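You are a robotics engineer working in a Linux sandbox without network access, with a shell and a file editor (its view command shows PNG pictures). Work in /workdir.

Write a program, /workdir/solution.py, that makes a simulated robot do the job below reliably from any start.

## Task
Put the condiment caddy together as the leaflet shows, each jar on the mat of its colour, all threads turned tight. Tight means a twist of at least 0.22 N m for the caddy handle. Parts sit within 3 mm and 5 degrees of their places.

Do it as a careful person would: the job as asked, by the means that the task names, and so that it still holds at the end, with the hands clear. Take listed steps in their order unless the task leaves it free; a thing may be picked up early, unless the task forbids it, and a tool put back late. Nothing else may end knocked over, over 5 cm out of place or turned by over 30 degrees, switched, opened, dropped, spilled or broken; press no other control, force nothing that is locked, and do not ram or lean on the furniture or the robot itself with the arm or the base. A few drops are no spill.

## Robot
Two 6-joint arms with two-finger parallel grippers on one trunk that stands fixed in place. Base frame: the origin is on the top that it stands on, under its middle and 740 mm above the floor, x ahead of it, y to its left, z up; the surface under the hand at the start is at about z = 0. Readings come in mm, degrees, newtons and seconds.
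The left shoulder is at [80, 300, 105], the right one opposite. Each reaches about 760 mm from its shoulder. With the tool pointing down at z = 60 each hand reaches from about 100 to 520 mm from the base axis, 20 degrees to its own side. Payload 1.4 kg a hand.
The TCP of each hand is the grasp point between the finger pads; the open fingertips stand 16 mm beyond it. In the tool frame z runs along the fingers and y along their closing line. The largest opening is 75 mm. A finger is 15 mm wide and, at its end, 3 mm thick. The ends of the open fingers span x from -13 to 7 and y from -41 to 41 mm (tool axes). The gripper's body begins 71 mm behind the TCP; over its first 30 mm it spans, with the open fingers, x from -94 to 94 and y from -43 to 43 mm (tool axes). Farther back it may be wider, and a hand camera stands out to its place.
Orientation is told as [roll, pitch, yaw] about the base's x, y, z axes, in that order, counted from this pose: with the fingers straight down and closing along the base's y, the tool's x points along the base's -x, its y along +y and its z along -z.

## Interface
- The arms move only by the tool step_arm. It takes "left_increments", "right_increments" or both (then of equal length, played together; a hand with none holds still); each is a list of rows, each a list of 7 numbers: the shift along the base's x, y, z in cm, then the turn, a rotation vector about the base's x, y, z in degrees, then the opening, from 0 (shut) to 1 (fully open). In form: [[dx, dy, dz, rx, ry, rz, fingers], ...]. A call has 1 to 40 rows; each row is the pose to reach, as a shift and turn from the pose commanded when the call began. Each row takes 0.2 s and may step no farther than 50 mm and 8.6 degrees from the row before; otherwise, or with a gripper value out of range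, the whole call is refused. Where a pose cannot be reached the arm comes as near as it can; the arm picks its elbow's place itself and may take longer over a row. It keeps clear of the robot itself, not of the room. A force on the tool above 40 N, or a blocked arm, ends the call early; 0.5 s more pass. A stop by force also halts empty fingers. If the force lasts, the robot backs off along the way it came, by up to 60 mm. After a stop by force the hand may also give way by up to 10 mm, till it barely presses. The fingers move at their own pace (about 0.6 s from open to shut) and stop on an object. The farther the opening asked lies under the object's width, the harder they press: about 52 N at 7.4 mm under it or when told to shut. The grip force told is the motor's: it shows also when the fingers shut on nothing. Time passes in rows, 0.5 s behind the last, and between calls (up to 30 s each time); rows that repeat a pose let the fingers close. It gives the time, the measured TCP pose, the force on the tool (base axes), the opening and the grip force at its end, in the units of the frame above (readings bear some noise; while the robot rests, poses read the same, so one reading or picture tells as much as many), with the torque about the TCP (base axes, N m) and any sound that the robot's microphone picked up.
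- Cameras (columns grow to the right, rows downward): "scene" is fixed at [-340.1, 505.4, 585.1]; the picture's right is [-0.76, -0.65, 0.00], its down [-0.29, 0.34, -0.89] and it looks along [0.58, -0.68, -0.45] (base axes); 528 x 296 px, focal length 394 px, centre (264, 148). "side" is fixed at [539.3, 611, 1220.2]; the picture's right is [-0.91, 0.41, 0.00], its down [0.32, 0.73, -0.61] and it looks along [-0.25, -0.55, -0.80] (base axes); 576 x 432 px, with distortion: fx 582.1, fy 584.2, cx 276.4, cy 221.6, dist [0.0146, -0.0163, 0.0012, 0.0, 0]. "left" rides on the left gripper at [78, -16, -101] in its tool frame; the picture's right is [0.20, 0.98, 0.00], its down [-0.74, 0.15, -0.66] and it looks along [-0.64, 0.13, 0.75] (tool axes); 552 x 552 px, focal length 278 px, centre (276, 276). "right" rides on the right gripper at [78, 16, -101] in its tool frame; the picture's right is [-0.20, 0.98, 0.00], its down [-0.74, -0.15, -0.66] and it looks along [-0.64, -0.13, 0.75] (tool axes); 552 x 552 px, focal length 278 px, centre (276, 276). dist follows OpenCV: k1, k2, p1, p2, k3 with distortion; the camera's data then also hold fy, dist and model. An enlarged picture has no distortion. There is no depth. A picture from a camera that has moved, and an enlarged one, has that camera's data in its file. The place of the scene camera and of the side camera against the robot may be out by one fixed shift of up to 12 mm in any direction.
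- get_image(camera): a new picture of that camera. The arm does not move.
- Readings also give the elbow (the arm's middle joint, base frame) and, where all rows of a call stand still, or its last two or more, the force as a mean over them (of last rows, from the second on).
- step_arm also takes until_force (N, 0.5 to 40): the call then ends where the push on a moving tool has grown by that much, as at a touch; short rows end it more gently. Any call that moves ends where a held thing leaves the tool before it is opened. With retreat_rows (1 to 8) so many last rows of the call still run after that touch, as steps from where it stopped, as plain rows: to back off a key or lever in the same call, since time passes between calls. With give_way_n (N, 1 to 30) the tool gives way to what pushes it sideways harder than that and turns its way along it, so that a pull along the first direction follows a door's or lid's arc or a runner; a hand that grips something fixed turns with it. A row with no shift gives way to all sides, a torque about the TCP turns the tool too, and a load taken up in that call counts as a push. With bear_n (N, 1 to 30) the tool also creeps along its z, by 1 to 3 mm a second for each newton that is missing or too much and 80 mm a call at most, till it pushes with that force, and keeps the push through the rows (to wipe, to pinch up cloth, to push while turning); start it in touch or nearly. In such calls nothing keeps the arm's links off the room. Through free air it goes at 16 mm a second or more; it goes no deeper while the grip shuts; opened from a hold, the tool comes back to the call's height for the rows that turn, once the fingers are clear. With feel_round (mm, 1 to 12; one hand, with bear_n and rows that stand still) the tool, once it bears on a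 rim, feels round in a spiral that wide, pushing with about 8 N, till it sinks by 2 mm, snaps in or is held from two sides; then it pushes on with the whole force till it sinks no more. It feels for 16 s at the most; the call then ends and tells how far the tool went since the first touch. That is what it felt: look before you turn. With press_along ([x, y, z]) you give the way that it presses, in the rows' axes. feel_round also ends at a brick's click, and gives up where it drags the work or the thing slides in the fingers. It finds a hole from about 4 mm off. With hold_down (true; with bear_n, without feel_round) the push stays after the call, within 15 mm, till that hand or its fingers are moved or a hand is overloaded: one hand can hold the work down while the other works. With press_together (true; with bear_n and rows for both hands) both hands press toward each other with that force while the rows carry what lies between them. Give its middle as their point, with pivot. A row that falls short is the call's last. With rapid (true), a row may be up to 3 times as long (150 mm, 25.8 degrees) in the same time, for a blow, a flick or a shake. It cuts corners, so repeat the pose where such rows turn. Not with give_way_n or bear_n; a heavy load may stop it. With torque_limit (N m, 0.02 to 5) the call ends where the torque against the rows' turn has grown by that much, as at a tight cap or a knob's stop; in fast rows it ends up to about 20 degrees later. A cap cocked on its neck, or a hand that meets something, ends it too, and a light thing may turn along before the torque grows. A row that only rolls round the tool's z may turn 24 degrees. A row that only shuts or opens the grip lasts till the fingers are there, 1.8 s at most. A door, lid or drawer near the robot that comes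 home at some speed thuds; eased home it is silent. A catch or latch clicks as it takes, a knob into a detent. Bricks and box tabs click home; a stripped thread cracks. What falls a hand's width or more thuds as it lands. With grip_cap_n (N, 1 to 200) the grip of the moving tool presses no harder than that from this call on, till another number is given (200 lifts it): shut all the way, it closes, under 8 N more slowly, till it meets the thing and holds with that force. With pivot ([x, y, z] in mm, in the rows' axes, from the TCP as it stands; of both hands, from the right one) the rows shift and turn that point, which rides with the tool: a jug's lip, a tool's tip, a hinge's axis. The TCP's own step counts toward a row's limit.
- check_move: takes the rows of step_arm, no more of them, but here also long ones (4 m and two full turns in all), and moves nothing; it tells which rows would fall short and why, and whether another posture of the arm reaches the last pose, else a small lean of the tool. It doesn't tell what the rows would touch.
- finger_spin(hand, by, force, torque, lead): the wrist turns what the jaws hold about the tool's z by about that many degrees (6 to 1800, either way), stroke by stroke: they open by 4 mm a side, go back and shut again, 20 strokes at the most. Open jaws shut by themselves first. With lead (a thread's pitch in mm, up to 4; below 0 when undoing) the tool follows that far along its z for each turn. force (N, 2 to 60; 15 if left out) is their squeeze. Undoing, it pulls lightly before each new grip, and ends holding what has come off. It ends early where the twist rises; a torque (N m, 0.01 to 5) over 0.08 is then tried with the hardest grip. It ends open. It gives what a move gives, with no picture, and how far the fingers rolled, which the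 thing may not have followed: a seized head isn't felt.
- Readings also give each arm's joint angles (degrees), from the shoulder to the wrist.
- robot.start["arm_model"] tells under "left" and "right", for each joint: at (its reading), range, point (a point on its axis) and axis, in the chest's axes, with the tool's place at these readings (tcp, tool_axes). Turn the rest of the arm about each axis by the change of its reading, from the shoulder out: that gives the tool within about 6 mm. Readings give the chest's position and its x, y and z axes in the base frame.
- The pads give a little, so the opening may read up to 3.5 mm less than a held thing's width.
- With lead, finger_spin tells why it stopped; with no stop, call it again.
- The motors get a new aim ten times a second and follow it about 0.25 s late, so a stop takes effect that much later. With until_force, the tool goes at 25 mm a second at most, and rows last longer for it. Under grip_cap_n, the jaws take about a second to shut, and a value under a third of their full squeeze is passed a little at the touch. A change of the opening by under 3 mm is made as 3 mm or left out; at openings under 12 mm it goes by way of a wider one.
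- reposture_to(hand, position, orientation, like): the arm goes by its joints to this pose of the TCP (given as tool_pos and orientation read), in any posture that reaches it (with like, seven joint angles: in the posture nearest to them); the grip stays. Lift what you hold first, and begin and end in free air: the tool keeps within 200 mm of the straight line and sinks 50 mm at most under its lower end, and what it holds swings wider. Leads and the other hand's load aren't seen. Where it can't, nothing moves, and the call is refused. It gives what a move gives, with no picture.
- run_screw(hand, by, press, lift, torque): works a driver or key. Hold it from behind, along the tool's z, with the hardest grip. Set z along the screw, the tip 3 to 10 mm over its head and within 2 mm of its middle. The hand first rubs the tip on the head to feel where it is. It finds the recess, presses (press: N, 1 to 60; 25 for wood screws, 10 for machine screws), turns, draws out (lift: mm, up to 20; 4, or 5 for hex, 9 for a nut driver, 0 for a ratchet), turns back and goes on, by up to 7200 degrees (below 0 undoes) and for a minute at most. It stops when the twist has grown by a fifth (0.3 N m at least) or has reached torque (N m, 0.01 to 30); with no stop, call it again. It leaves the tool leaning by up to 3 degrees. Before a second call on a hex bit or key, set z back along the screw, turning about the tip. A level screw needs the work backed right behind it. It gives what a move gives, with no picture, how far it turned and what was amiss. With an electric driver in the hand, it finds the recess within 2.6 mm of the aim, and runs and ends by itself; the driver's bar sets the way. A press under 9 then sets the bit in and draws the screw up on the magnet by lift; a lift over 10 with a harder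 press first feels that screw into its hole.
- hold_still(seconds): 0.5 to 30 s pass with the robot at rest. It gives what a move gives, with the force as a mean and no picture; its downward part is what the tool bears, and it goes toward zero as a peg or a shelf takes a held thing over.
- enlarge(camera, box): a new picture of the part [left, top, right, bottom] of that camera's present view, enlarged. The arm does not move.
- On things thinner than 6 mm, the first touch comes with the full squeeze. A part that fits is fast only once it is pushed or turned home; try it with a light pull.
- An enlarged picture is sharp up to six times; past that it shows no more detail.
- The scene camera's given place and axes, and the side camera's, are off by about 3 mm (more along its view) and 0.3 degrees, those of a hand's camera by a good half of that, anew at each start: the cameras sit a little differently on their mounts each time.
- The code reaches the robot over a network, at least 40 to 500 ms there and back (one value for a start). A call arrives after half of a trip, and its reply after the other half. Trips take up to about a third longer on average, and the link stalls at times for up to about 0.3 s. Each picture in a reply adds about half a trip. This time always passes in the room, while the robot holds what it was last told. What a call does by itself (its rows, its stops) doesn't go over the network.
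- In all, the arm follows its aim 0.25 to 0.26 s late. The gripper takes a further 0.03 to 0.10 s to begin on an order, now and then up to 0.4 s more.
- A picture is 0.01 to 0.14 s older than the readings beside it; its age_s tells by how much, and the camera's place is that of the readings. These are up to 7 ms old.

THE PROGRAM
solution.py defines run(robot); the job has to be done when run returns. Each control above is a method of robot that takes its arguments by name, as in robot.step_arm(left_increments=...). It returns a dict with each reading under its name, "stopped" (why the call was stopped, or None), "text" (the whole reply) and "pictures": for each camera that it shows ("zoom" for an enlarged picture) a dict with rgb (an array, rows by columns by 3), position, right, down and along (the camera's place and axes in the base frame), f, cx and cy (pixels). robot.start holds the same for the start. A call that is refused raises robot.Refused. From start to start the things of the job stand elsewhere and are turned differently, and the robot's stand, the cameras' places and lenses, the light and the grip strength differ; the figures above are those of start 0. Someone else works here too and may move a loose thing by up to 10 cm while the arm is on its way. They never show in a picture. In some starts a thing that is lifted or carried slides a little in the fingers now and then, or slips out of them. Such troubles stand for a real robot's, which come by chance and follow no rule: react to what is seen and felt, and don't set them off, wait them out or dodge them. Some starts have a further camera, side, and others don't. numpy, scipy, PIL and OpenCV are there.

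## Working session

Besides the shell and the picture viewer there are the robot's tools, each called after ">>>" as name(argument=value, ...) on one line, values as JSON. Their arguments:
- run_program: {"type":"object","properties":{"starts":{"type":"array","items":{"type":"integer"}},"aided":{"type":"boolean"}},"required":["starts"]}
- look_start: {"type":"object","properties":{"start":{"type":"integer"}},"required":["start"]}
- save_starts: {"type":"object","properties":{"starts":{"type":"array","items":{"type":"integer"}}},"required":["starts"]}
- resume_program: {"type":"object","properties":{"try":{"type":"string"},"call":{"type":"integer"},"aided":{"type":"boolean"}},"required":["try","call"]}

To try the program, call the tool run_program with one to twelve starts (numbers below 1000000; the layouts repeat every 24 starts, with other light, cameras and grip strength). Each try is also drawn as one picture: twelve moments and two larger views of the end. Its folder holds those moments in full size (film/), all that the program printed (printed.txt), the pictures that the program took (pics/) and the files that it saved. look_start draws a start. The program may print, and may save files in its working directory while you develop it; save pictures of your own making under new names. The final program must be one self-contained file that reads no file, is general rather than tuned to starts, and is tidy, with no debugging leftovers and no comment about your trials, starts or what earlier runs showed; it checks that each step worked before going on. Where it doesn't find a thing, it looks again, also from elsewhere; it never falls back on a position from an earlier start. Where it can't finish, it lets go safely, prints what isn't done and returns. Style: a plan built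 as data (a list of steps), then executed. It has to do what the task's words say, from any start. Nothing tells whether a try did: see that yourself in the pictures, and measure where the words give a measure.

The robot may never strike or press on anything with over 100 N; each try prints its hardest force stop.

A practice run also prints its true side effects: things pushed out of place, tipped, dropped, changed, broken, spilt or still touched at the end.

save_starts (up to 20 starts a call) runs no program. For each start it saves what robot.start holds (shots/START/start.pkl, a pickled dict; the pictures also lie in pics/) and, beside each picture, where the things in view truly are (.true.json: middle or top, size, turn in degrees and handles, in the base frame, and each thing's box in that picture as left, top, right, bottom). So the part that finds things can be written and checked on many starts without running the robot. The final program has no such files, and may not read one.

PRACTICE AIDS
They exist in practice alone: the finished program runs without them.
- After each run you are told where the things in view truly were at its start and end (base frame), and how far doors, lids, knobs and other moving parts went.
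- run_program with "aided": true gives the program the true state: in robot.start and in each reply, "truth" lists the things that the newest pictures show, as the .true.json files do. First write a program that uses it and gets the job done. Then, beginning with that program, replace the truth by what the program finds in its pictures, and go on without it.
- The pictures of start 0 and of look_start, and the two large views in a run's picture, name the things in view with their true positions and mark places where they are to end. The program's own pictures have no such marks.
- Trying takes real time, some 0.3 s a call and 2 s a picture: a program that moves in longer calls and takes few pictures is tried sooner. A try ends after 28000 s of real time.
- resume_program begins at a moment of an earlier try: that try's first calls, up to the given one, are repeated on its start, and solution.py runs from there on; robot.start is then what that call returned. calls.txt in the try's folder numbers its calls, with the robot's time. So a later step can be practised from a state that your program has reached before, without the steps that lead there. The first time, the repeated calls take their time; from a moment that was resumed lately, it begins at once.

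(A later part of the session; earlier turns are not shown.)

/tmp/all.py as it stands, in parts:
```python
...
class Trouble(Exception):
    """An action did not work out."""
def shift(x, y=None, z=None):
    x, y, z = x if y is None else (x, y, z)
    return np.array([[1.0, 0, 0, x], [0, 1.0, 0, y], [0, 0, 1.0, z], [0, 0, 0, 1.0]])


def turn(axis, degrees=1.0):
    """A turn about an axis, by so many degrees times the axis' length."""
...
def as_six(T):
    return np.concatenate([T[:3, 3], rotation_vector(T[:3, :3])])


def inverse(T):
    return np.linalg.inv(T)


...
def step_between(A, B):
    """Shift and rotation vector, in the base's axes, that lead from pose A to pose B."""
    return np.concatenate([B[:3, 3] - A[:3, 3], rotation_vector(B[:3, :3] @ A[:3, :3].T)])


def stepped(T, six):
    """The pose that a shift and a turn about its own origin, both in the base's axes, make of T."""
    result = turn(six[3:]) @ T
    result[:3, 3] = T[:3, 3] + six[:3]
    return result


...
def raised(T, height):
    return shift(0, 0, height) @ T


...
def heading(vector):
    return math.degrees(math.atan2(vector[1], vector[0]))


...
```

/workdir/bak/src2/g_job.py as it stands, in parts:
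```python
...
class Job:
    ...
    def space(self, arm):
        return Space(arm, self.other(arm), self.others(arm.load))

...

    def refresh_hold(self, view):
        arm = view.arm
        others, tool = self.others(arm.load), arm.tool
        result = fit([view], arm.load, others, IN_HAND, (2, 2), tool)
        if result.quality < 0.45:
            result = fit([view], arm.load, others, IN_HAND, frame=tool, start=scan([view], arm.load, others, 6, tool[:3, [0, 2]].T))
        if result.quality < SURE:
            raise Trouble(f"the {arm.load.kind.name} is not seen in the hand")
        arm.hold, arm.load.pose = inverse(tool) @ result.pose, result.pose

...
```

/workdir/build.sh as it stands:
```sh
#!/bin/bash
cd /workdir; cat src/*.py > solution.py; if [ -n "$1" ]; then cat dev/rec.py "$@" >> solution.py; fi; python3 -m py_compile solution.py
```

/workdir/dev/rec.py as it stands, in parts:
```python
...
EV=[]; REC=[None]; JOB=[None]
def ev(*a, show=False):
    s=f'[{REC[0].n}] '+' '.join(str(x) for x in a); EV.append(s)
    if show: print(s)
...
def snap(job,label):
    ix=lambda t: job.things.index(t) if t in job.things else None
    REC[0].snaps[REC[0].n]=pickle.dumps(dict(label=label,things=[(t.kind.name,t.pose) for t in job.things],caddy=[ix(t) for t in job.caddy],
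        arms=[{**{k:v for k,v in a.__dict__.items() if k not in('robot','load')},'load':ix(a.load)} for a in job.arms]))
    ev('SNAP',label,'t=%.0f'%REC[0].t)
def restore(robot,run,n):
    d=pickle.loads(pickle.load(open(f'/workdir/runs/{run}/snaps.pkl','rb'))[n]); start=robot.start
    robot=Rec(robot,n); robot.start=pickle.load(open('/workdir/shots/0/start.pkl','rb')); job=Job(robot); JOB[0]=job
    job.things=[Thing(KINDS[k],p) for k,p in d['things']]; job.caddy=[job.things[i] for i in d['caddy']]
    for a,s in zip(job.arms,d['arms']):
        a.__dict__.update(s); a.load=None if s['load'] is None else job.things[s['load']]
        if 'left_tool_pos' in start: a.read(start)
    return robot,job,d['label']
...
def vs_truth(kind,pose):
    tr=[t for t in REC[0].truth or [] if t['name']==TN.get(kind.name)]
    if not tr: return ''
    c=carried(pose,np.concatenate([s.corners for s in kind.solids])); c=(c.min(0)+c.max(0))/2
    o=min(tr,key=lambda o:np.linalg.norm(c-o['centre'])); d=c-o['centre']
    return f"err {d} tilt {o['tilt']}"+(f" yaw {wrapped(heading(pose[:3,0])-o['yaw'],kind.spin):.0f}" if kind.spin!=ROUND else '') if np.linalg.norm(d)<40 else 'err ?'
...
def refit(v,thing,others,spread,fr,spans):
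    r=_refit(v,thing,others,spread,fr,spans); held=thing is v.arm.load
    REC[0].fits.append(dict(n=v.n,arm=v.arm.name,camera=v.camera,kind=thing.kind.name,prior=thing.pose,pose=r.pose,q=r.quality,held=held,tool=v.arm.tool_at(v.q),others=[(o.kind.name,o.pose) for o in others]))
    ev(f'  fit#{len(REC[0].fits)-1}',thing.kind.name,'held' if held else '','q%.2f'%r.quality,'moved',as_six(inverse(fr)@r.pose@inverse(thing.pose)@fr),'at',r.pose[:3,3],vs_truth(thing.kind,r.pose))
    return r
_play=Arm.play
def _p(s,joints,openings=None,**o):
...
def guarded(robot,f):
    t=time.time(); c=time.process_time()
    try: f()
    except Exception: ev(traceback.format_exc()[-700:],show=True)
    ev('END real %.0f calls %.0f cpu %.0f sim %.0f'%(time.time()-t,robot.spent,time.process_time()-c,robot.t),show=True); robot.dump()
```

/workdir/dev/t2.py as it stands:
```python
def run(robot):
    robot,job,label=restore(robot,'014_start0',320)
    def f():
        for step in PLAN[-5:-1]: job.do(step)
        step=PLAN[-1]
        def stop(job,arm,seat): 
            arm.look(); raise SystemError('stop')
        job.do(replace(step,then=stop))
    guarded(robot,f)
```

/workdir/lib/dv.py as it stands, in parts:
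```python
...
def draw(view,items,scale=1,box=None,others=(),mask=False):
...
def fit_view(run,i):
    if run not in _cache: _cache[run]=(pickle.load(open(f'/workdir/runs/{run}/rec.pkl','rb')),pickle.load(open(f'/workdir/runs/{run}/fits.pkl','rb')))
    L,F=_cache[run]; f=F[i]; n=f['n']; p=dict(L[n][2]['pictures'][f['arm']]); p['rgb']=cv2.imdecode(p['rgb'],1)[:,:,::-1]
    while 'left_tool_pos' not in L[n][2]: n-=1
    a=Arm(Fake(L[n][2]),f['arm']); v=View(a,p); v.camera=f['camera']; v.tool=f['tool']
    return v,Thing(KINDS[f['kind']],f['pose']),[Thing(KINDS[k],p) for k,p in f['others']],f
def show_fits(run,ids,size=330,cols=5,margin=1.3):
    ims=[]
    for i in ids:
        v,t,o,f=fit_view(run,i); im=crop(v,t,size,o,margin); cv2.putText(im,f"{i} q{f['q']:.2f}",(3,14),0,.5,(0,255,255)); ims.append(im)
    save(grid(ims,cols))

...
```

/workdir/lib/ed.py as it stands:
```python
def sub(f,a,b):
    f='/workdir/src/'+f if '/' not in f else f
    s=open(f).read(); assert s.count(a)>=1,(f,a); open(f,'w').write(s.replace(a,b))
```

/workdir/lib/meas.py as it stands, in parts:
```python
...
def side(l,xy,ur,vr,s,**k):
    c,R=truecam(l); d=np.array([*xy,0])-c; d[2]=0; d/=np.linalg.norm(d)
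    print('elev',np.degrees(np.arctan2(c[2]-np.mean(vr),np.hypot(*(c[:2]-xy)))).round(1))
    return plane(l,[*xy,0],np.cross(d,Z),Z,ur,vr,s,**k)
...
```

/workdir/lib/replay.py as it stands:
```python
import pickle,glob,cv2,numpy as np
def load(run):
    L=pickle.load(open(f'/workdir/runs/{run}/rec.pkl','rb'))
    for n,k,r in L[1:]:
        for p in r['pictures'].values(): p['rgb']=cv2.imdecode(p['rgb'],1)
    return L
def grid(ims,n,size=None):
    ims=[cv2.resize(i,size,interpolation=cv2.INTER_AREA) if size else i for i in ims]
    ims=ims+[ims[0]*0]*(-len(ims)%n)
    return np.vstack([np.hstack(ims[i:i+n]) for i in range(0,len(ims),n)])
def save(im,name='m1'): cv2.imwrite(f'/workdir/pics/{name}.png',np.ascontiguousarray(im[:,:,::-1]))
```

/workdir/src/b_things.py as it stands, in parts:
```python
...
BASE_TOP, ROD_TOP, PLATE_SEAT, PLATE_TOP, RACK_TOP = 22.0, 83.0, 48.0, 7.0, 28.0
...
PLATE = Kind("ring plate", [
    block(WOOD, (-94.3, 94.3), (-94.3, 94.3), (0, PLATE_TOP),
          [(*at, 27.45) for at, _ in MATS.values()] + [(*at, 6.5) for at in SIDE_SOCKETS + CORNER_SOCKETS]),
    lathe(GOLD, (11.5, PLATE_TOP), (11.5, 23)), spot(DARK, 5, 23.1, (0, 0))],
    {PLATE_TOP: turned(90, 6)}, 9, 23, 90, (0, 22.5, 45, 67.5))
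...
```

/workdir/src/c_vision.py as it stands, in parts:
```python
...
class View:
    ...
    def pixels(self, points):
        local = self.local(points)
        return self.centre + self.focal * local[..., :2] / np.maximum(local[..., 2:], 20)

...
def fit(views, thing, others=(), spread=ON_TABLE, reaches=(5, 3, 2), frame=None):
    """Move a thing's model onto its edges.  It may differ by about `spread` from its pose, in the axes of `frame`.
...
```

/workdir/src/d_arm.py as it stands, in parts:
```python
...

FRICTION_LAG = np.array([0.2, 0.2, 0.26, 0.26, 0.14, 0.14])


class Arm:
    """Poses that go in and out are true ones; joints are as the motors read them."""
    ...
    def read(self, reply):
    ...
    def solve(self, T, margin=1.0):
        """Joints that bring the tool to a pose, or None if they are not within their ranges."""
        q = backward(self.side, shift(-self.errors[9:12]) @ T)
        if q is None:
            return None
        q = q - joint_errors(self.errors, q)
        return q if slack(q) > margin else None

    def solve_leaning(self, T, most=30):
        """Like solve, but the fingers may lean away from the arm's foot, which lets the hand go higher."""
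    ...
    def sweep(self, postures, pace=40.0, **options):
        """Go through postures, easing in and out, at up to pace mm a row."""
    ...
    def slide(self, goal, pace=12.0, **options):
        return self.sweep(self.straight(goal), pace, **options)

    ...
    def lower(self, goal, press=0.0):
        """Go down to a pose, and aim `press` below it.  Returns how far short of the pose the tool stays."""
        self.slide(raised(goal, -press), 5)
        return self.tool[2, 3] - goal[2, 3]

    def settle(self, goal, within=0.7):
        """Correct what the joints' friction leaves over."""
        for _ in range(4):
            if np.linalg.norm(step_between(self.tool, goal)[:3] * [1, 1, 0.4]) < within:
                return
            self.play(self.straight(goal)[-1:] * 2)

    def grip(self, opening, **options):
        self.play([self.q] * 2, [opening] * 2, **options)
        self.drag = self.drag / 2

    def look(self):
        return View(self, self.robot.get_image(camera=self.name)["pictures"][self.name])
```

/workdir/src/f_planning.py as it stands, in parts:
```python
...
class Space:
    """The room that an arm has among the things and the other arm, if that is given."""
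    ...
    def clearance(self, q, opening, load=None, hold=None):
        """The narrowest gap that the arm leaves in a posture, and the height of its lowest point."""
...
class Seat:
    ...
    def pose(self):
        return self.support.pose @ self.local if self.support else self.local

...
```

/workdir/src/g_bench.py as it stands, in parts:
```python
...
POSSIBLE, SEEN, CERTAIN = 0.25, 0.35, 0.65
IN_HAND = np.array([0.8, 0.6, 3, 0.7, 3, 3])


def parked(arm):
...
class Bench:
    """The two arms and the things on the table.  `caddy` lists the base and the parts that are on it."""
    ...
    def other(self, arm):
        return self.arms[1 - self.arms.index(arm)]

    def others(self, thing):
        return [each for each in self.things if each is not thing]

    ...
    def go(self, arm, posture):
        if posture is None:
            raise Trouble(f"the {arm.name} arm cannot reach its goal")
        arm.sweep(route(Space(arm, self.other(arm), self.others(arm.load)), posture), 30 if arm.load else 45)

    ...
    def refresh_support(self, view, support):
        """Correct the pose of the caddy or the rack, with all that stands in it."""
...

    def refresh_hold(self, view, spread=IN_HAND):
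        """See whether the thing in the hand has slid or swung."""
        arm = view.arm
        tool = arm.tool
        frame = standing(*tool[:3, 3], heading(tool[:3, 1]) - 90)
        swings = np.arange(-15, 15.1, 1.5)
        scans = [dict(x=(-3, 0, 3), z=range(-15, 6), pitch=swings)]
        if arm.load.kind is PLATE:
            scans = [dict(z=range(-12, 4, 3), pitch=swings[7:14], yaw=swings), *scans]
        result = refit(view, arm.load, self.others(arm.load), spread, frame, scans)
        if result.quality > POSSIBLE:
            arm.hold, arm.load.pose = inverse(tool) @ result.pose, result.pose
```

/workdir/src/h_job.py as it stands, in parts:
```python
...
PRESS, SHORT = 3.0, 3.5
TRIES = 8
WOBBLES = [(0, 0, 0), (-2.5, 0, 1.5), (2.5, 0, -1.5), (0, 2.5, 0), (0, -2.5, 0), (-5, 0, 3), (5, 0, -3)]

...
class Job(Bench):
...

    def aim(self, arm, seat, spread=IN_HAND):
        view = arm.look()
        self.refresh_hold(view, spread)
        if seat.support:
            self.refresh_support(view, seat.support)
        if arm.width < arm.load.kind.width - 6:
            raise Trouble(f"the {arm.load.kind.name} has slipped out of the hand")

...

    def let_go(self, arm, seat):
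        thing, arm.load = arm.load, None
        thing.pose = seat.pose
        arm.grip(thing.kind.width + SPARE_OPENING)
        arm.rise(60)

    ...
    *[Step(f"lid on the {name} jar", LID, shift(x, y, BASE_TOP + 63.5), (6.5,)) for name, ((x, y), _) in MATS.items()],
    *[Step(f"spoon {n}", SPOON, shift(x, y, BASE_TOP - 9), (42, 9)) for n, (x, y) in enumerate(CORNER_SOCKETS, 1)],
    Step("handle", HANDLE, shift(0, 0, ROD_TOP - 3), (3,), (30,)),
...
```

```bash
cd /workdir && cat > /tmp/a.py <<'E'
import sys; sys.path.insert(0,'/workdir/lib')
from dv import *
show_fits('015_start0',[4,5,7,15,16,18],520,3,1.25)
E
timeout 100 python3 /tmp/a.py
```

```text
(no output)
```

View /workdir/pics/m1.png

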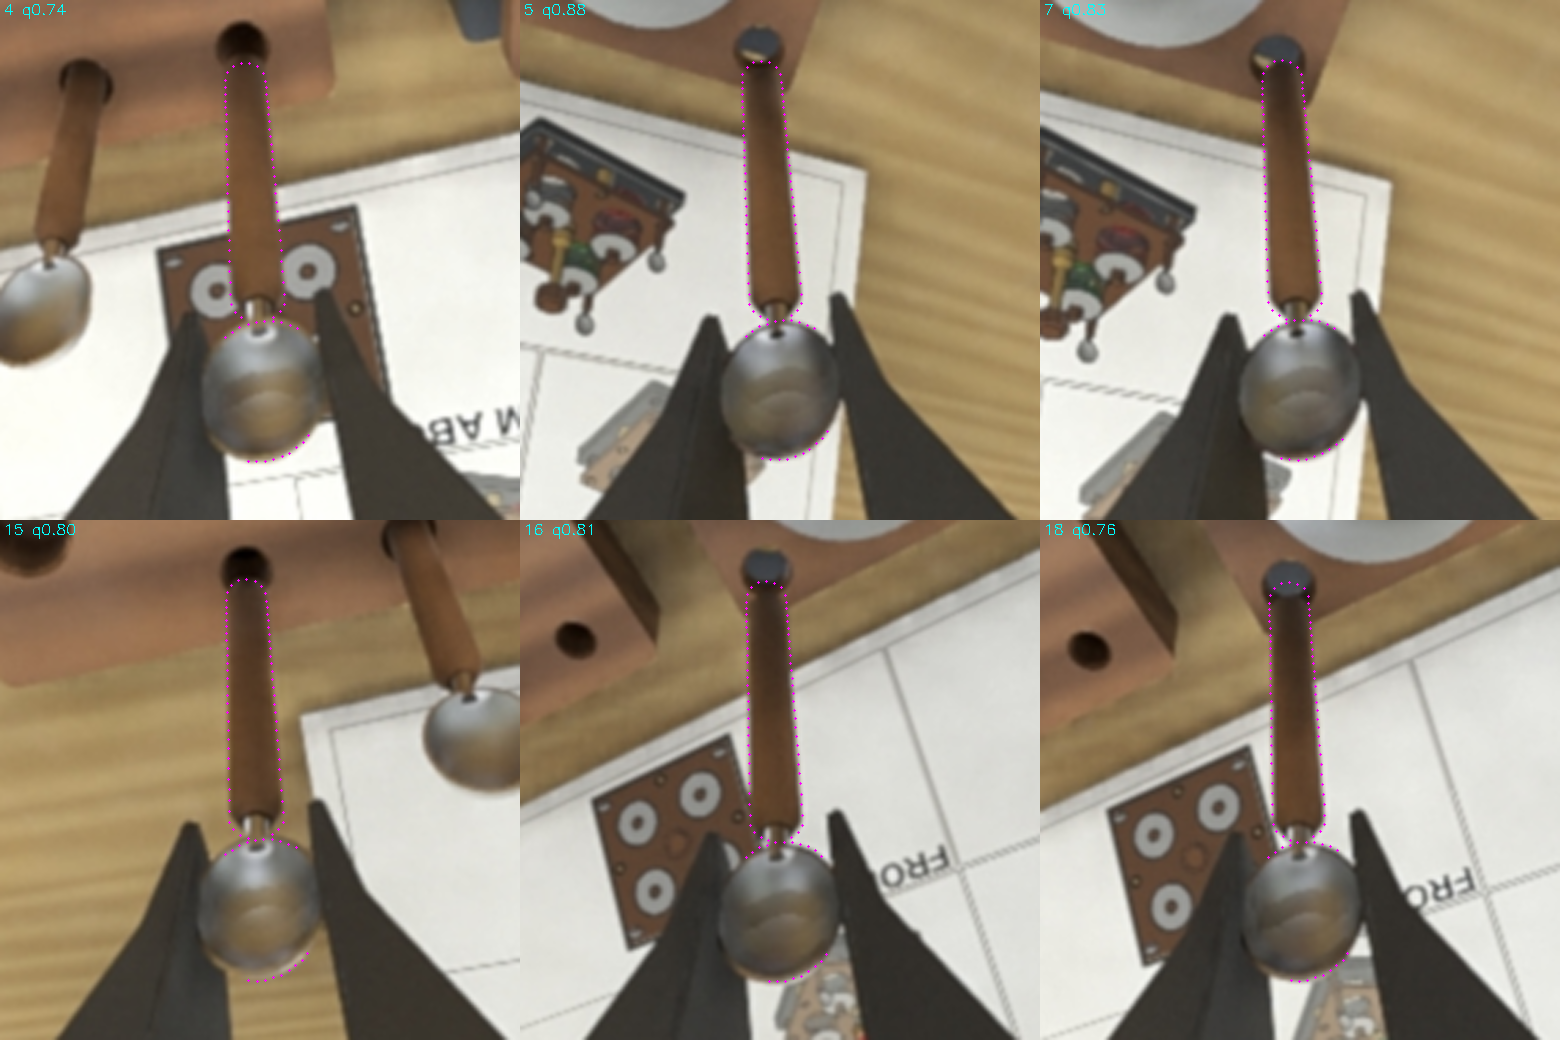

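```bash
cd /workdir && cat > /tmp/a.py <<'E'
import sys; sys.path.insert(0,'/workdir/lib')
from dv import *
ims=[]
for i in [3,4,5,7,14,15,16,18]:
    v,t,o,f=fit_view('015_start0',i)
    if i in (3,14): c=v.pixels(t.pose[:3,3]).astype(int)
    im=draw(v,[t],5,(c[0]-20,c[1]-20,c[0]+20,c[1]+140),o); ims.append(im); print(i,as_six(inverse(f['tool'])@t.pose@turn(X,180)@turn(Z,-90))) 
save(grid(ims,8))
E
timeout 100 python3 /tmp/a.py
```

```text
3 [ 17.5  -0.4 103.7  15.9  -0.2 179. ]
4 [ 15.4  -0.9 102.4  14.8  -0.9 179.2]
5 [  18.9   -0.6  101.4  -17.9    0.8 -179. ]
7 [  17.6   -0.5  102.1  -16.6    0.9 -178.7]
14 [ 15.6   0.3 102.   15.3  -0.7 179.3]
15 [  15.5    0.1   99.8  -15.3    0.1 -178.9]
16 [  18.7    0.1  101.1  -17.6   -0.2 -178.5]
18 [  18.8    0.5  100.6  -17.9   -0.4 -178.8]
```

View /workdir/pics/m1.png

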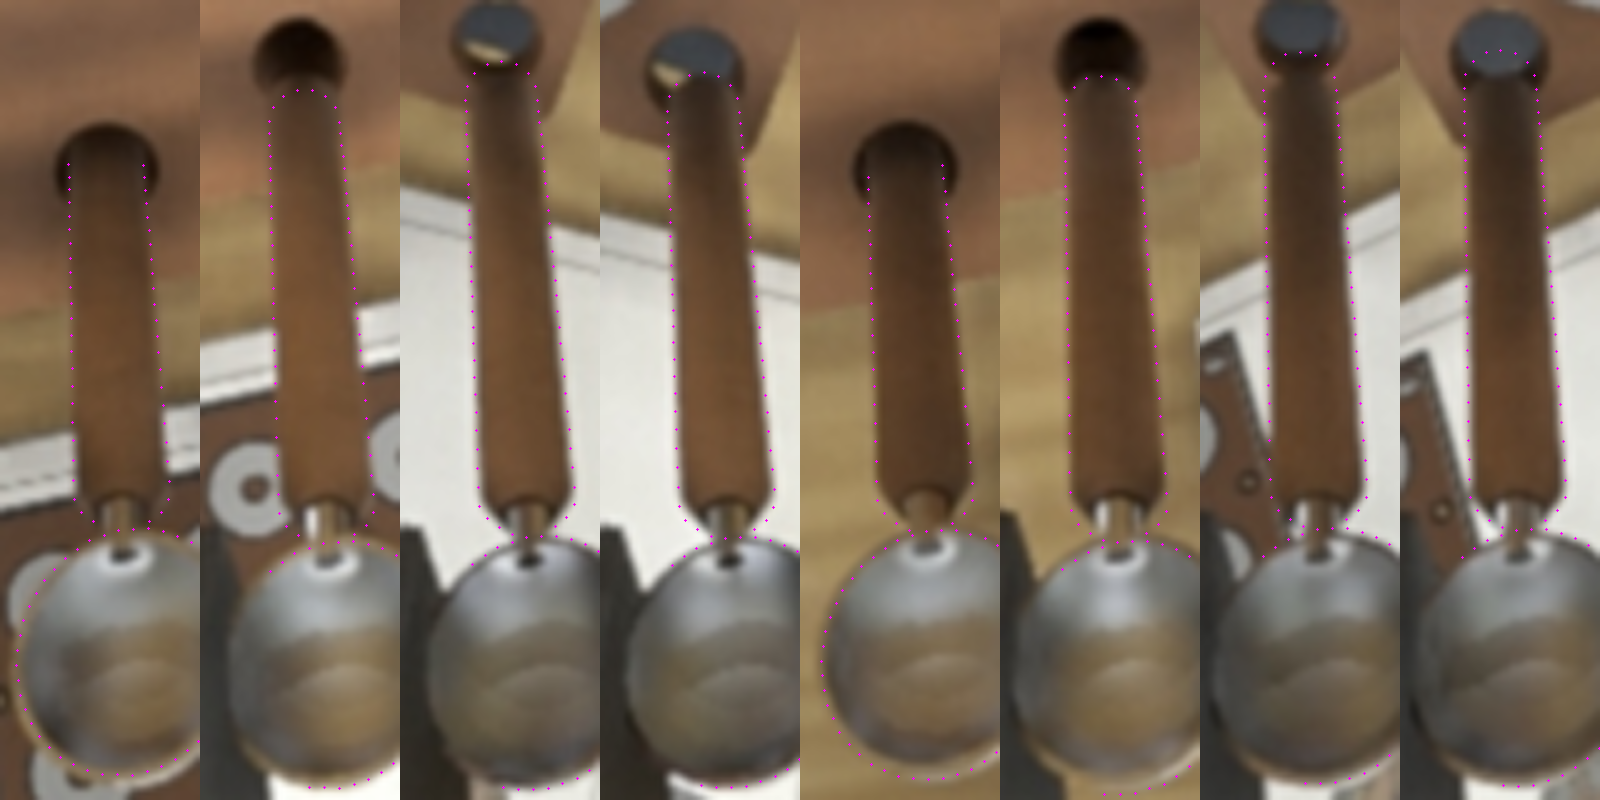

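```bash
cd /workdir && python3 - <<'E'
import sys; sys.path.insert(0,'lib')
from ed import sub
s=open('src/h_job.py').read()
a=s.index('    def aim(self'); b=s.index('    def let_go')
s=s[:a]+'''    def aim(self, arm, seat):
        view = arm.look()
        self.refresh_hold(view)
        if seat.support:
            self.refresh_support(view, seat.support)
        if arm.width < arm.load.kind.width - 6:
            raise Trouble(f"the {arm.load.kind.name} has slipped out of the hand")

    def put(self, arm, seat):
        """Bring the thing in the hand down on a seat.  Where it lands on a rim, try again a little to the side."""
        thing, rim, wobble = arm.load, seat.rims[0], WOBBLES[0]

        def goal(height):
            tool = raised(seat.pose @ inverse(arm.hold), height)
            aside = turn(Z, heading(tool[:3, 1]) - 90)[:3, :2] @ wobble[:2]
            return stepped(tool, np.r_[aside, 0, 0, wobble[2]])

        self.go(arm, arm.solve_leaning(goal(rim + 24)))
        self.aim(arm, seat)
        for wobble in WOBBLES:
            arm.slide(goal(rim + 8), 6)
            arm.settle(goal(rim + 8), 2.5)
            self.aim(arm, seat)
            arm.slide(goal(rim + 3), 6)
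            arm.settle(goal(rim + 3), 1.0)
            stages = [each - 6 for each in seat.rims if 12 < each <= rim] + [0]
            if all(arm.lower(goal(stage), PRESS) < SHORT for stage in stages):
                return
            height = thing.pose[2, 3] - seat.pose[2, 3]
            rim = min((each for each in seat.rims if each > height - 8), default=seat.rims[0])
        raise Trouble(f"the {thing.kind.name} does not go in")

'''+s[b:]
open('src/h_job.py','w').write(s)
sub('h_job.py','(0, 2.5, 0), (0, -2.5, 0), (-5, 0, 3), (5, 0, -3)]','(-5, 0, 0), (5, 0, 0), (0, 2.5, 0), (0, -2.5, 0)]')
sub('h_job.py','shift(x, y, BASE_TOP - 9), (42, 9))','shift(x, y, BASE_TOP - 10), (43, 10))')
sub('d_arm.py','self.slide(raised(goal, -press), 5)','self.slide(raised(goal, -press), 5, until_force=GENTLE)')
sub('d_arm.py','0.14, 0.14])\n','0.14, 0.14])\nGENTLE = 12.0\n')
sub('g_bench.py','def refresh_hold(self, view, spread=IN_HAND):','def refresh_hold(self, view):')
sub('g_bench.py','''        result = refit(view, arm.load, self.others(arm.load), spread, frame, scans)
        if result.quality > POSSIBLE:
''','''        others = self.others(arm.load)
        unmoved = fit([view], arm.load, others, IN_HAND / 50, (2,), frame)
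        result = refit(view, arm.load, others, IN_HAND, frame, scans)
        if result.quality > max(unmoved.quality + 0.1, POSSIBLE) or result.quality > SEEN and arm.load.kind is PLATE:
''')
s=open('dev/rec.py').read()
s=s.replace('_play=Arm.play','''_rh=Bench.refresh_hold
def _r(s,v):
    a=v.arm; h=a.hold; q=fit([v],a.load,s.others(a.load),IN_HAND/50,(2,)).quality; _rh(s,v); EV[-1]+=' | unmoved q%.2f '%q+('KEPT '+vs_truth(a.load.kind,a.load.pose) if a.hold is h else 'taken')
Bench.refresh_hold=_r
_play=Arm.play''')
open('dev/rec.py','w').write(s)
E
./build.sh dev/t2.py
```

```text
(no output)
```

>>> resume_program(try="014_start0", call=320, aided=true)

```text
start 0: the program ran to its end; ended at 710 s after 107 calls; force stops 0; side effects: caddy handle is still touched; picture: runs/016_start0/film.png
truly, at the start (base frame, mm): caddy base middle [318.0, -266.0, 42.0], turned 1.0 degrees; ring plate middle [491.0, 63.0, 12.0], turned -71.0 degrees; brass pillar middle [187.0, -257.0, 22.0], turned -134.0 degrees; condiment spoon middle [404.0, -420.0, 69.0], turned -90.0 degrees; chilli flake jar middle [110.0, -533.0, 35.0], turned 102.0 degrees; jar lid middle [369.0, -741.0, 15.0], turned 48.0 degrees; brass pillar middle [241.0, -418.0, 22.0], turned 95.0 degrees; condiment spoon middle [404.0, -462.0, 69.0], turned -90.0 degrees; sugar jar middle [168.0, 82.0, 35.0], turned -160.0 degrees; jar lid middle [207.0, 249.0, 15.0], turned 147.0 degrees; brass pillar middle [313.0, -404.0, 22.0], turned -60.0 degrees; condiment spoon middle [404.0, -504.0, 69.0], turned -90.0 degrees; fish sauce jar middle [257.0, -71.0, 35.0], turned -120.0 degrees; jar lid middle [269.0, 87.0, 15.0], turned -106.0 degrees; brass pillar middle [381.0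, -667.0, 22.0], turned 85.0 degrees; condiment spoon middle [404.0, -546.0, 69.0], turned -90.0 degrees
truly, at the end (base frame, mm): caddy base middle [318.0, -266.0, 42.0], turned 1.0 degrees; ring plate middle [318.0, -267.0, 60.0], turned -89.0 degrees; brass pillar middle [317.0, -184.0, 35.0], turned -88.0 degrees; condiment spoon middle [399.0, -184.0, 72.0], turned -59.0 degrees; chilli flake jar middle [273.0, -311.0, 57.0], turned 176.0 degrees; jar lid middle [360.0, -222.0, 100.0], turned 152.0 degrees; brass pillar middle [400.0, -265.0, 35.0], turned 126.0 degrees; condiment spoon middle [235.0, -187.0, 72.0], turned -59.0 degrees; sugar jar middle [362.0, -311.0, 57.0], turned 126.0 degrees; jar lid middle [272.0, -312.0, 100.0], turned 71.0 degrees; brass pillar middle [236.0, -268.0, 35.0], turned -74.0 degrees; condiment spoon middle [237.0, -349.0, 72.0], turned -59.0 degrees; fish sauce jar middle [361.0, -222.0, 57.0], turned -151.0 degrees; jar lid middle [273.0, -224.0, 100.0], turned -151.0 degrees; brass pillar middle [319.0, -348.0, 35.0], turned 115.0 degrees; condiment spoon middle [402.0, -348.0, 72.0], turned -104.0 degrees
[427] call last):
  File "solution.py", line 1560, in guarded
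    try: f()
         ~^^
  File "solution.py", line 1570, in f
    job.do(replace(step,then=stop))
    ~~~~~~^^^^^^^^^^^^^^^^^^^^^^^^^
  File "solution.py", line 1552, in _d
    QUIET[0]=False; snap(s,step.text); return _do(s,step)
                                              ~~~^^^^^^^^
  File "solution.py", line 1451, in do
    if self.attempt(step):
       ~~~~~~~~~~~~^^^^^^
  File "solution.py", line 1440, in attempt
    step.then(self, arm, carry.seat)
    ~~~~~~~~~^^^^^^^^^^^^^^^^^^^^^^^
  File "solution.py", line 1569, in stop
    arm.look(); raise SystemError('stop')
                ^^^^^^^^^^^^^^^^^^^^^^^^^
SystemError: stop

[427] END real 180 calls 164 cpu 17 sim 710
```

```bash
cd /workdir && grep -E "held|CARRY|until_force.*True" runs/016_start0/log.txt | cut -c1-230 | head -18; awk '/SNAP handle/,0' runs/016_start0/log.txt | cut -c1-210 | head -56
```

```text
[320] CARRY spoon 1 r 5.5 [ 404. -421.] [364.  19.  10.   0.] [356.  11.  10.  -0.] 
[328]   fit#4 spoon held q0.67 moved [ 0.1  0.   0.5 -0.3  0.1 -0. ] at [ 403.7 -421.    37.8] err [-0.3  0.4  0.1] tilt 1 yaw -0 | unmoved q0.69 KEPT err [-0.3  0.4 -0.5] tilt 1 yaw -0
[330]   fit#5 spoon held q0.93 moved [ 0.1  0.5  0.5 -0.4  0.3 -0.2] at [ 399.3 -184.1   81.8] err [0.2 0.1 0.1] tilt 1 yaw -1 | unmoved q0.88 KEPT err [ 0.4 -0.4 -0.4] tilt 1 yaw -1
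[332]   fit#7 spoon held q0.85 moved [ 0.1  0.5  0.3 -0.2  0.3  0.2] at [ 398.1 -184.3   63.3] err [ 0.5 -1.1  0.6] tilt 1 yaw -1 | unmoved q0.78 KEPT err [ 0.7 -1.6  0.3] tilt 1 yaw -1
[339] CARRY spoon 2 r 6.6 [ 404. -546.] [422.  35.  10.  -0.] [342.  -7.  10.   0.] 
[347]   fit#15 spoon held q0.78 moved [-0.1 -0.2  0.2 -0.3  1.1 -0.6] at [ 401.8 -547.3   39.8] err [-0.6 -0.8 -0.1] tilt 0 yaw -1 | unmoved q0.56 taken
[349]   fit#16 spoon held q0.87 moved [ 0.   0.4 -1.3  0.2  1.3  0.5] at [ 397.8 -346.4   74.9] err [-0.1  0.6 -1.8] tilt 2 yaw -1 | unmoved q0.63 taken
[351]   fit#18 spoon held q0.87 moved [-0.1 -0.3 -0.3 -0.2 -0.  -0. ] at [ 401.3 -348.    65.2] err [-0.1  1.2 -2.6] tilt 4 yaw -1 | unmoved q0.85 KEPT err [ 0.1  1.4 -2.3] tilt 4 yaw -0
[357] CARRY spoon 3 r 8.5 [ 404. -464.] [381.  25.   9.  -0.] [208.  -3.  10.  -0.] 
[366]   fit#26 spoon held q0.78 moved [-0.1 -0.  -0.5 -0.2  1.5  0. ] at [ 400.6 -462.9   35.7] err [-1.4 -0.2 -0.2] tilt 0 yaw -1 | unmoved q0.73 KEPT err [ 0.1 -0.2  0.4] tilt 0 yaw -1
[368]   fit#27 spoon held q0.76 moved [-0.  -0.2  0.1 -0.4 -1.  -0.3] at [ 238.1 -184.9   79. ] err [ 2.  -0.  -0.8] tilt 2 yaw -1 | unmoved q0.72 KEPT err [ 1.2  0.2 -0.9] tilt 2 yaw -1
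[370]   fit#29 spoon held q0.79 moved [-0.  -0.2  0.1 -0.1  0.4 -0.1] at [ 235.7 -185.9   61.3] err [ 2.   0.2 -0.4] tilt 1 yaw -1 | unmoved q0.71 KEPT err [ 2.   0.4 -0.5] tilt 1 yaw -1
[376] CARRY spoon 4 r 2.2 [ 403. -504.] [400.  30.   9.  -1.] [182.  46.  10.   0.] 
[384]   fit#37 spoon held q0.89 moved [-0.2 -0.3 -0.1 -0.2  0.2 -0.5] at [ 403.3 -504.4   37.9] err [-0.1 -0.2 -0.9] tilt 0 yaw -1 | unmoved q0.87 KEPT err [ 0.3  0.1 -0.8] tilt 0 yaw -0
[386]   fit#38 spoon held q0.61 moved [-0.  -0.3 -0.1  0.  -1.5 -0.6] at [ 238.3 -347.8   78.9] err [ 1.4 -0.3 -1. ] tilt 1 yaw -1 | unmoved q0.59 KEPT err [ 0.9 -0.  -0.9] tilt 1 yaw -1
[388]   fit#40 spoon held q0.72 moved [ 0.   0.1 -0.4 -0.1 -0.2  0.2] at [ 238.7 -348.6   62.2] err [ 1.1  0.7 -1.6] tilt 1 yaw 0 | unmoved q0.70 KEPT err [ 1.1  0.6 -1.2] tilt 1 yaw 0
[394] CARRY handle r 10.5 [ 214. -473.] [333.  -2. -15.  12.] [385.  -1.  71.   0.] spot [270.  30.]
[403]   fit#46 handle held q0.82 moved [-0.6 -0.4  2.2  0.1  0.2 -0.7] at [ 214.8 -472.6   40.5]  | unmoved q0.78 KEPT 
[394] SNAP handle t=656
[394] CARRY handle r 10.5 [ 214. -473.] [333.  -2. -15.  12.] [385.  -1.  71.   0.] spot [270.  30.]
[395]     r 18 rows  at [ 275.4 -553.7   82.9] miss [-0.2  0.4  0.7  0.  -0.  -0.4] F [-1.   2.3 -1.6] T [ 3. -3.  5.] w47.0 
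[396]   fit#44 handle  q0.81 moved [-0.7  0.2  0.5 -0.1 -0.   0.4] at [ 213.2 -472.9   12. ] 
[397]     r 5 rows  at [ 276.1 -554.2   52.4] miss [ 0.5 -0.7 -0.4 -0.2 -0.4  0. ] F [ 0.2 -0.5  0.5] T [ 5.  4. -4.] w47.0 
[398]     r 8 rows {'until_force': 12.0} at [ 275.9 -554.    25.4] miss [ 0.4 -0.5  0.7  0.2  0.2  0.1] F [ 0.1 -0.4  0.2] T [ 1.  1. -3.] w47.0 
[399]   fit#45 handle  q0.81 moved [-0.2  1.1  2.1 -0.2 -0.1  0.2] at [ 213.  -471.8   14.1] 
[400]     r 2 rows  at [ 275.4 -552.4   25. ] miss [-0.2 -0.3 -2.3  0.4  0.3 -0.1] F [ 0.6 -2.2  0.4] T [2. 1. 2.] w47.0 
[401]     r 2 rows  at [ 275.1 -551.9   25.6] miss [-0.3  0.5  0.6 -0.1 -0.1 -0.1] F [ 0.4 -1.2  0.2] T [6. 1. 3.] w34.8 
[402]     r 6 rows  at [ 277.1 -553.2   50.4] miss [ 2.  -1.4 -3.2 -0.4 -0.3 -0. ] F [-0.6  0.4 -2. ] T [-3.  1.  0.] w34.8 
[403]   fit#46 handle held q0.82 moved [-0.6 -0.4  2.2  0.1  0.2 -0.7] at [ 214.8 -472.6   40.5]  | unmoved q0.78 KEPT 
[404]     r 37 rows  at [263.4  22.7 121.1] miss [-4.  -3.2 -4.7 -2.2  0.8 -0.2] F [ 0.6 -0.4 -0.6] T [-8.  0. -1.] w34.8 
[405]   fit#47 handle held q0.78 moved [-0.   0.7  0.5  0.7 -1.8 -0. ] at [264.7  26.6  19.8]  | unmoved q0.34 taken
[406]     r 5 rows  at [268.8  25.7 108.1] miss [ 0.9  0.1 -1.2  0.   0.2 -0.2] F [-0.6 -0.5  0.5] T [-7.  6. -1.] w34.8 
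[407]   fit#48 handle held q0.78 moved [-0.1 -0.3  0.1  0.1 -1.1 -0. ] at [271.5  31.6   7. ]  | unmoved q0.78 KEPT 
[408]     r 3 rows  at [268.3  25.7 104.2] miss [ 0.4  0.1 -0.1  0.3  0.1  0.2] F [-0.4  0.6  0.3] T [-8.  4. -3.] w34.8 
[409]     r 4 rows {'until_force': 12.0} at [267.6  26.5 101.9] miss [-0.3  0.9  3.6  0.3 -0.2  0.3] F [ 0.3 -0.5  0.5] T [-8.  7.  1.] w34.8 
[409] SNAP put t=688
[410]     r 2 rows  at [268.7  28.1 104.7] miss [ 1.   1.6  2.8  0.6 -0.6 -0.1] F [-0.3 -0.4  0.5] T [-3.  5. -1.] w46.8 
[411]     r 7 rows  at [269.7  28.8 166.2] miss [ 1.   0.7  1.6  0.3 -0.5 -0.4] F [-0.3 -1.3 -4.1] T [ 6. -4.  4.] w46.8 
[412]   fit#49 handle  q0.76 moved [ 1.1  2.5  0.6  0.   0.  -0. ] at [271.1  32.5   0.6] 
[412] CARRY handle r 3.1 [271.  33.] [390.   2.  30.   0.] [256.  -7.  30.   0.] 
[413]     r 8 rows  at [269.9  28.8 165.1] miss [ 0.7 -0.2  1.1  0.3  0.2 -0.1] F [-2.6 -3.6 -3.3] T [ 5. -4.  0.] w46.8 
[414]   fit#50 handle  q0.81 moved [ 6.   4.5 -0.2  0.2  0.  -0. ] at [277.1  37.    0.5] 
[415]     r 5 rows  at [274.8  33.2 133.4] miss [-0.5  0.1 -0.3  0.   0.1 -0.2] F [-0.7 -0.4  0.8] T [-2.  3. -4.] w46.8 
[416]     r 8 rows {'until_force': 12.0} at [276.2  33.  107.2] miss [ 0.9 -0.1  1.5  0.1 -0.1 -0.2] F [0.4 0.4 0.9] T [-3. -2. -2.] w46.8 
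[417]   fit#51 handle  q0.78 moved [ 0.2  1.3 -0.3  0.2  0.1  0. ] at [277.4  38.4   0.2] 
[418]     r 2 rows  at [275.8  33.1 106.8] miss [-0.4  0.1 -0.4  0.   0.   0.3] F [-0.8 -1.  -0.4] T [0. 0. 0.] w34.8 
[419]     r 6 rows  at [274.4  30.2 129.2] miss [-1.4 -2.9 -5.6 -1.   0.7 -0. ] F [-1.4 -0.5 -1. ] T [ 1. -2.  3.] w34.8 
[420]   fit#52 handle held q0.92 moved [-0.1  0.4 -0.2  0.3 -0.2 -0. ] at [274.5  34.1  22.3]  | unmoved q0.74 taken
[421]     r 18 rows  at [ 313.4 -263.7  216.5] miss [-0.   2.9  2.5 -0.4 -0.2 -0.2] F [ 0.9 -0.7  1.2] T [-1.  4.  0.] w34.8 
[422]   fit#53 handle held q0.90 moved [-0.2 -0.5 -0.2 -0.   0.2 -0. ] at [ 318.1 -264.2  109.4]  | unmoved q0.81 KEPT 
[422]   fit#54 ring plate  q0.80 moved [-0.6 -1.1  0.9 -0.1  0.   0. ] at [ 317.9 -266.7   49.2] err [-0.1  0.2  0.5] tilt 0 yaw -1
[423]     r 5 rows  at [ 312.6 -268.1  197.6] miss [-0.2 -0.5 -1.3 -0.1 -0.   0.4] F [ 1.4  0.5 -0.2] T [1. 5. 0.] w34.8 
[424]   fit#55 handle held q0.92 moved [-0.2 -0.4 -0.2 -0.2  0.1 -0. ] at [ 317.3 -268.5   90.6]  | unmoved q0.78 taken
[424]   fit#56 ring plate  q0.82 moved [-0.2 -0.7  0.4 -0.1 -0.  -0.1] at [ 317.7 -267.4   49.6] err [-0.3 -0.4  0.9] tilt 0 yaw -1
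[425]     r 3 rows  at [ 312.8 -267.2  195.5] miss [ 0.   0.4  1.   0.3 -0.  -0. ] F [ 0.7  0.  -0.3] T [2. 2. 4.] w34.8 
[426]     r 4 rows {'until_force': 12.0} at [ 311.5 -266.8  188.5] miss [-1.2  0.8  2.9  0.3 -0.3  0.1] F [ 0.4 -0.6  3.7] T [-1. 11. -1.] w34.8 
[426] SNAP put t=710
[427] call last):
  File "solution.py", line 1560, in guarded
    try: f()
         ~^^
  File "solution.py", line 1570, in f
    job.do(replace(step,then=stop))
    ~~~~~~^^^^^^^^^^^^^^^^^^^^^^^^^
  File "solution.py", line 1552, in _d
    QUIET[0]=False; snap(s,step.text); return _do(s,step)
                                              ~~~^^^^^^^^
  File "solution.py", line 1451, in do
    if self.attempt(step):
       ~~~~~~~~~~~~^^^^^^
  File "solution.py", line 1440, in attempt
    step.then(self, arm, carry.seat)
    ~~~~~~~~~^^^^^^^^^^^^^^^^^^^^^^^
  File "solution.py", line 1569, in stop
```

View /workdir/runs/016_start0/film.png

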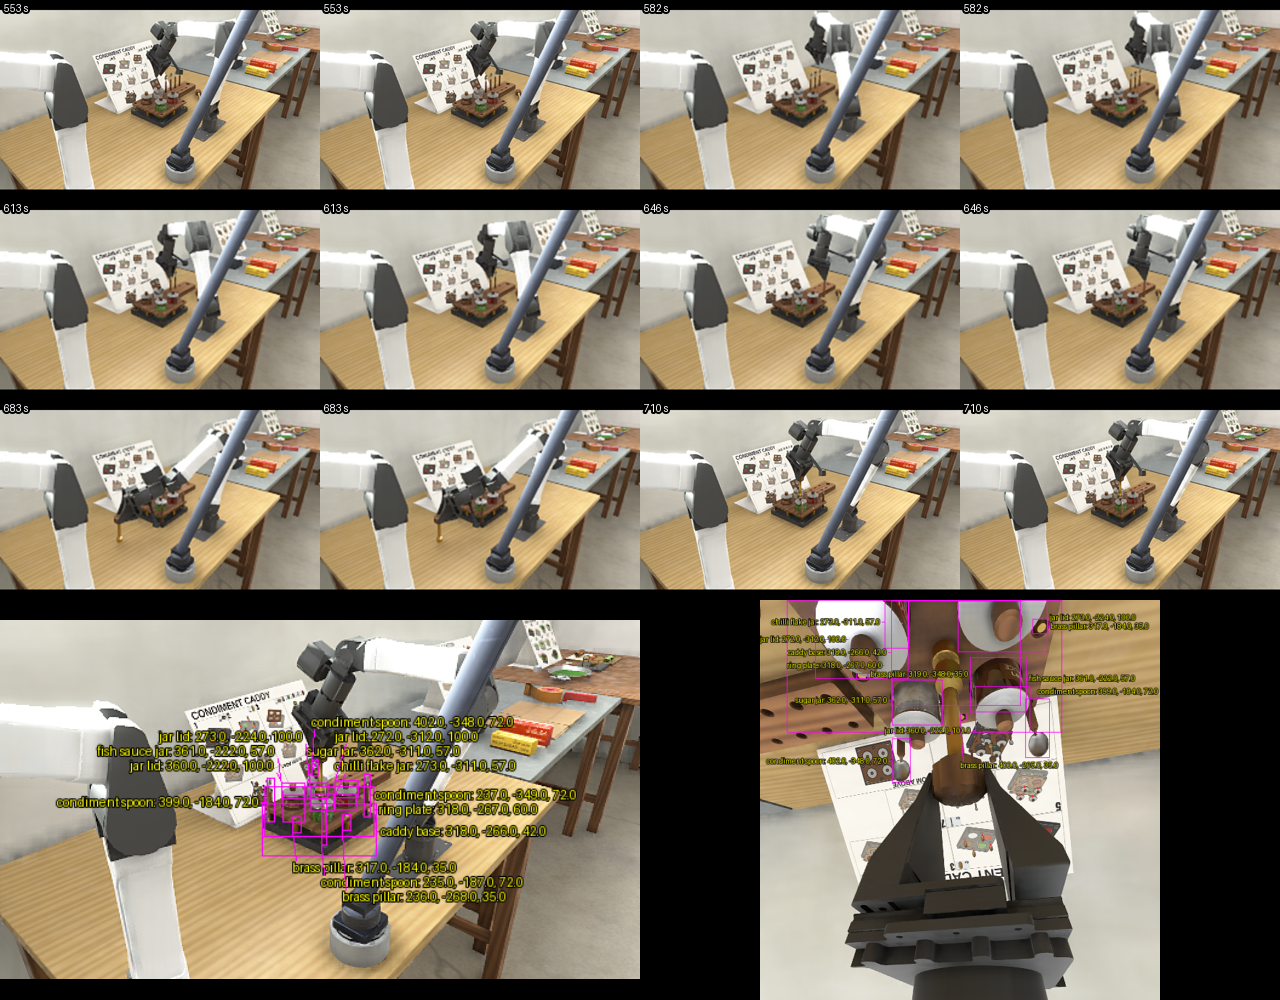

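```bash
cd /workdir && python3 - <<'E'
import sys; sys.path.insert(0,'lib')
from ed import sub
sub('g_bench.py','''        unmoved = fit([view], arm.load, others, IN_HAND / 50, (2,), frame)
        result = refit(view, arm.load, others, IN_HAND, frame, scans)
        if result.quality > max(unmoved.quality + 0.1, POSSIBLE) or result.quality > SEEN and arm.load.kind is PLATE:
''','''        steady = fit([view], arm.load, others, STEADY, (3, 2), frame)
        moved = refit(view, arm.load, others, IN_HAND, frame, scans)
        result = moved if moved.quality > steady.quality + 0.08 else steady
        if result.quality > POSSIBLE:
''')
sub('g_bench.py','IN_HAND = np.array([0.8, 0.6, 3, 0.7, 3, 3])\n','IN_HAND = np.array([0.8, 0.6, 3, 0.7, 3, 3])\nSTEADY = np.array([0.1, 0.6, 0.1, 0.7, 0.08, 3])\n')
sub('/workdir/dev/rec.py',"""q=fit([v],a.load,s.others(a.load),IN_HAND/50,(2,)).quality; _rh(s,v); EV[-1]+=' | unmoved q%.2f '%q+('KEPT '+vs_truth(a.load.kind,a.load.pose) if a.hold is h else 'taken')""",
"""p=a.load.pose; _rh(s,v); EV[-1]+=' | '+('taken' if np.allclose(a.load.pose,REC[0].fits[-1]['pose']) else f'STEADY {step_between(p,a.load.pose)} '+vs_truth(a.load.kind,a.load.pose))""")
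E
cat > dev/t3.py <<'E'
def run(robot):
    robot,job,label=restore(robot,'016_start0',426); QUIET[0]=False
    arm=job.arms[1]; handle=arm.load
    def f():
        axis=job.caddy[0].pose[:3,3]*[1,1,0]
        T0=arm.tool; space=Space(arm,job.other(arm),job.others(handle))
        def at(a,z): 
            T=shift(axis)@turn(Z,a)@shift(-axis)@T0; T[2,3]=z; return T
        def ok(a):
            q=arm.solve(at(a,T0[2,3]),4); return q is not None and space.clearance(q,47)[0]>6
        hi=next(a for a in range(0,125,5) if not ok(a+5) or a==120); lo=-next(a for a in range(0,125,5) if not ok(-a-5) or a==120)
        ev('range',lo,hi,show=True)
        st={'a':0}
        def swing(a,dz=0,**o):
            z=arm.tool[2,3]
            r=arm.sweep([arm.solve(at(x,z+dz*k/8),0) for k,x in enumerate(np.linspace(st['a'],a,9)) if k],**o); st['a']=a; return r
        def pull():
            z=arm.tool[2,3]; arm.slide(raised(arm.tool,7),4); d=arm.tool[2,3]-z; ev('PULL rose %.1f'%d,arm.force,show=True); arm.slide(raised(arm.tool,-7),4); return d
        swing(hi); arm.look()
        swing(lo,-0.5); arm.look()
        if pull()>4: return
        for k in range(4):
            arm.grip(47); swing(hi); arm.grip(0); swing(lo,-0.5)
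        arm.look(); pull(); job.st=0; snap(job,'wound')
    guarded(robot,f)
E
./build.sh dev/t3.py
```

```text
(no output)
```

>>> resume_program(try="016_start0", call=426, aided=true)

```text
start 0: the program ran to its end; ended at 695 s after 6 calls; force stops 0; side effects: none; picture: runs/017_start0/film.png
truly, at the start (base frame, mm): caddy base middle [318.0, -266.0, 42.0], turned 1.0 degrees; ring plate middle [491.0, 63.0, 12.0], turned -71.0 degrees; brass pillar middle [187.0, -257.0, 22.0], turned -134.0 degrees; condiment spoon middle [404.0, -420.0, 69.0], turned -90.0 degrees; chilli flake jar middle [110.0, -533.0, 35.0], turned 102.0 degrees; jar lid middle [369.0, -741.0, 15.0], turned 48.0 degrees; brass pillar middle [241.0, -418.0, 22.0], turned 95.0 degrees; condiment spoon middle [404.0, -462.0, 69.0], turned -90.0 degrees; sugar jar middle [168.0, 82.0, 35.0], turned -160.0 degrees; jar lid middle [207.0, 249.0, 15.0], turned 147.0 degrees; brass pillar middle [313.0, -404.0, 22.0], turned -60.0 degrees; condiment spoon middle [404.0, -504.0, 69.0], turned -90.0 degrees; fish sauce jar middle [257.0, -71.0, 35.0], turned -120.0 degrees; jar lid middle [269.0, 87.0, 15.0], turned -106.0 degrees; brass pillar middle [381.0, -667.0, 22.0], turned 85.0 degrees; condiment spoon middle [404.0, -546.0, 69.0], turned -90.0 degrees
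truly, at the end (base frame, mm): caddy base middle [318.0, -266.0, 42.0], turned 1.0 degrees; ring plate middle [317.0, -267.0, 60.0], turned -89.0 degrees; brass pillar middle [317.0, -184.0, 35.0], turned -88.0 degrees; condiment spoon middle [399.0, -184.0, 72.0], turned -59.0 degrees; chilli flake jar middle [273.0, -311.0, 57.0], turned 176.0 degrees; jar lid middle [360.0, -222.0, 100.0], turned 152.0 degrees; condiment spoon middle [404.0, -462.0, 69.0], turned -90.0 degrees; sugar jar middle [362.0, -310.0, 57.0], turned 126.0 degrees; jar lid middle [272.0, -312.0, 100.0], turned 71.0 degrees; brass pillar middle [236.0, -268.0, 35.0], turned -74.0 degrees; condiment spoon middle [404.0, -504.0, 69.0], turned -90.0 degrees; fish sauce jar middle [361.0, -222.0, 57.0], turned -151.0 degrees; jar lid middle [273.0, -224.0, 100.0], turned -151.0 degrees; condiment spoon middle [401.0, -347.0, 72.0], turned -95.0 degrees; chilli vinegar jar middle [273.0, -223.0, 57.0], turned -118.0 degrees; jar lid middle [362.0, -311.0, 100.0], turned 62.0 degrees
[426] range -25 60
[431] PULL rose 7.5 [-1.6 -0.1 -2.4]
[432] END real 9 calls 9 cpu 0 sim 695
```

```bash
cd /workdir && wc -l runs/016_start0/calls.txt runs/017_start0/calls.txt; sed -n '1,2p;319,323p' runs/016_start0/calls.txt; tail -4 runs/016_start0/calls.txt; echo; sed -n '1,2p;319,323p' runs/017_start0/calls.txt; tail -8 runs/017_start0/calls.txt; cut -c1-200 runs/017_start0/log.txt
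```

```text
  427 runs/016_start0/calls.txt
  432 runs/017_start0/calls.txt
  859 total
1 2.8 s step_arm
2 5.8 s step_arm
319 552.6 s step_arm
320 552.7 s get_image
321 555.1 s step_arm
322 555.1 s get_image
323 556.9 s step_arm
424 706.9 s get_image
425 708.4 s step_arm
426 709.7 s step_arm
427 709.8 s get_image

1 2.8 s step_arm
2 5.8 s step_arm
319 552.6 s step_arm
320 552.7 s get_image
321 555.1 s step_arm
322 555.1 s get_image
323 556.9 s step_arm
425 684.9 s step_arm
426 686.2 s step_arm
427 688.9 s step_arm
428 689.0 s get_image
429 692.4 s step_arm
430 692.5 s get_image
431 693.9 s step_arm
432 695.3 s step_arm
[426] range -25 60
[427]     r 10 rows  at [ 431.9 -227.9  310.5] miss [-1.  -0.5  0.8 -0.1  0.   0.1] F [ 1.4 -1.4  1.9] T [ 2. -2. -2.] w0.0 
[429]     r 14 rows  at [ 368.3 -378.   309.4] miss [ 0.7  0.5 -0.6  0.5 -0.4  0.2] F [ 3.8 -0.1  5.1] T [-1.  4. -3.] w0.0 
[431]     r 4 rows  at [ 367.6 -378.5  317. ] miss [-0.7 -0.5  0.6 -0.3 -0.3 -0.4] F [-1.6 -0.1 -2.4] T [-3. -2.  2.] w0.0 
[431] PULL rose 7.5 [-1.6 -0.1 -2.4]
[432]     r 4 rows  at [ 368.  -378.6  308.4] miss [ 0.4 -0.1 -1.5  0.1  0.4  0. ] F [0.9 0.5 1.9] T [0. 1. 4.] w0.0 
[432] END real 9 calls 9 cpu 0 sim 695
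```

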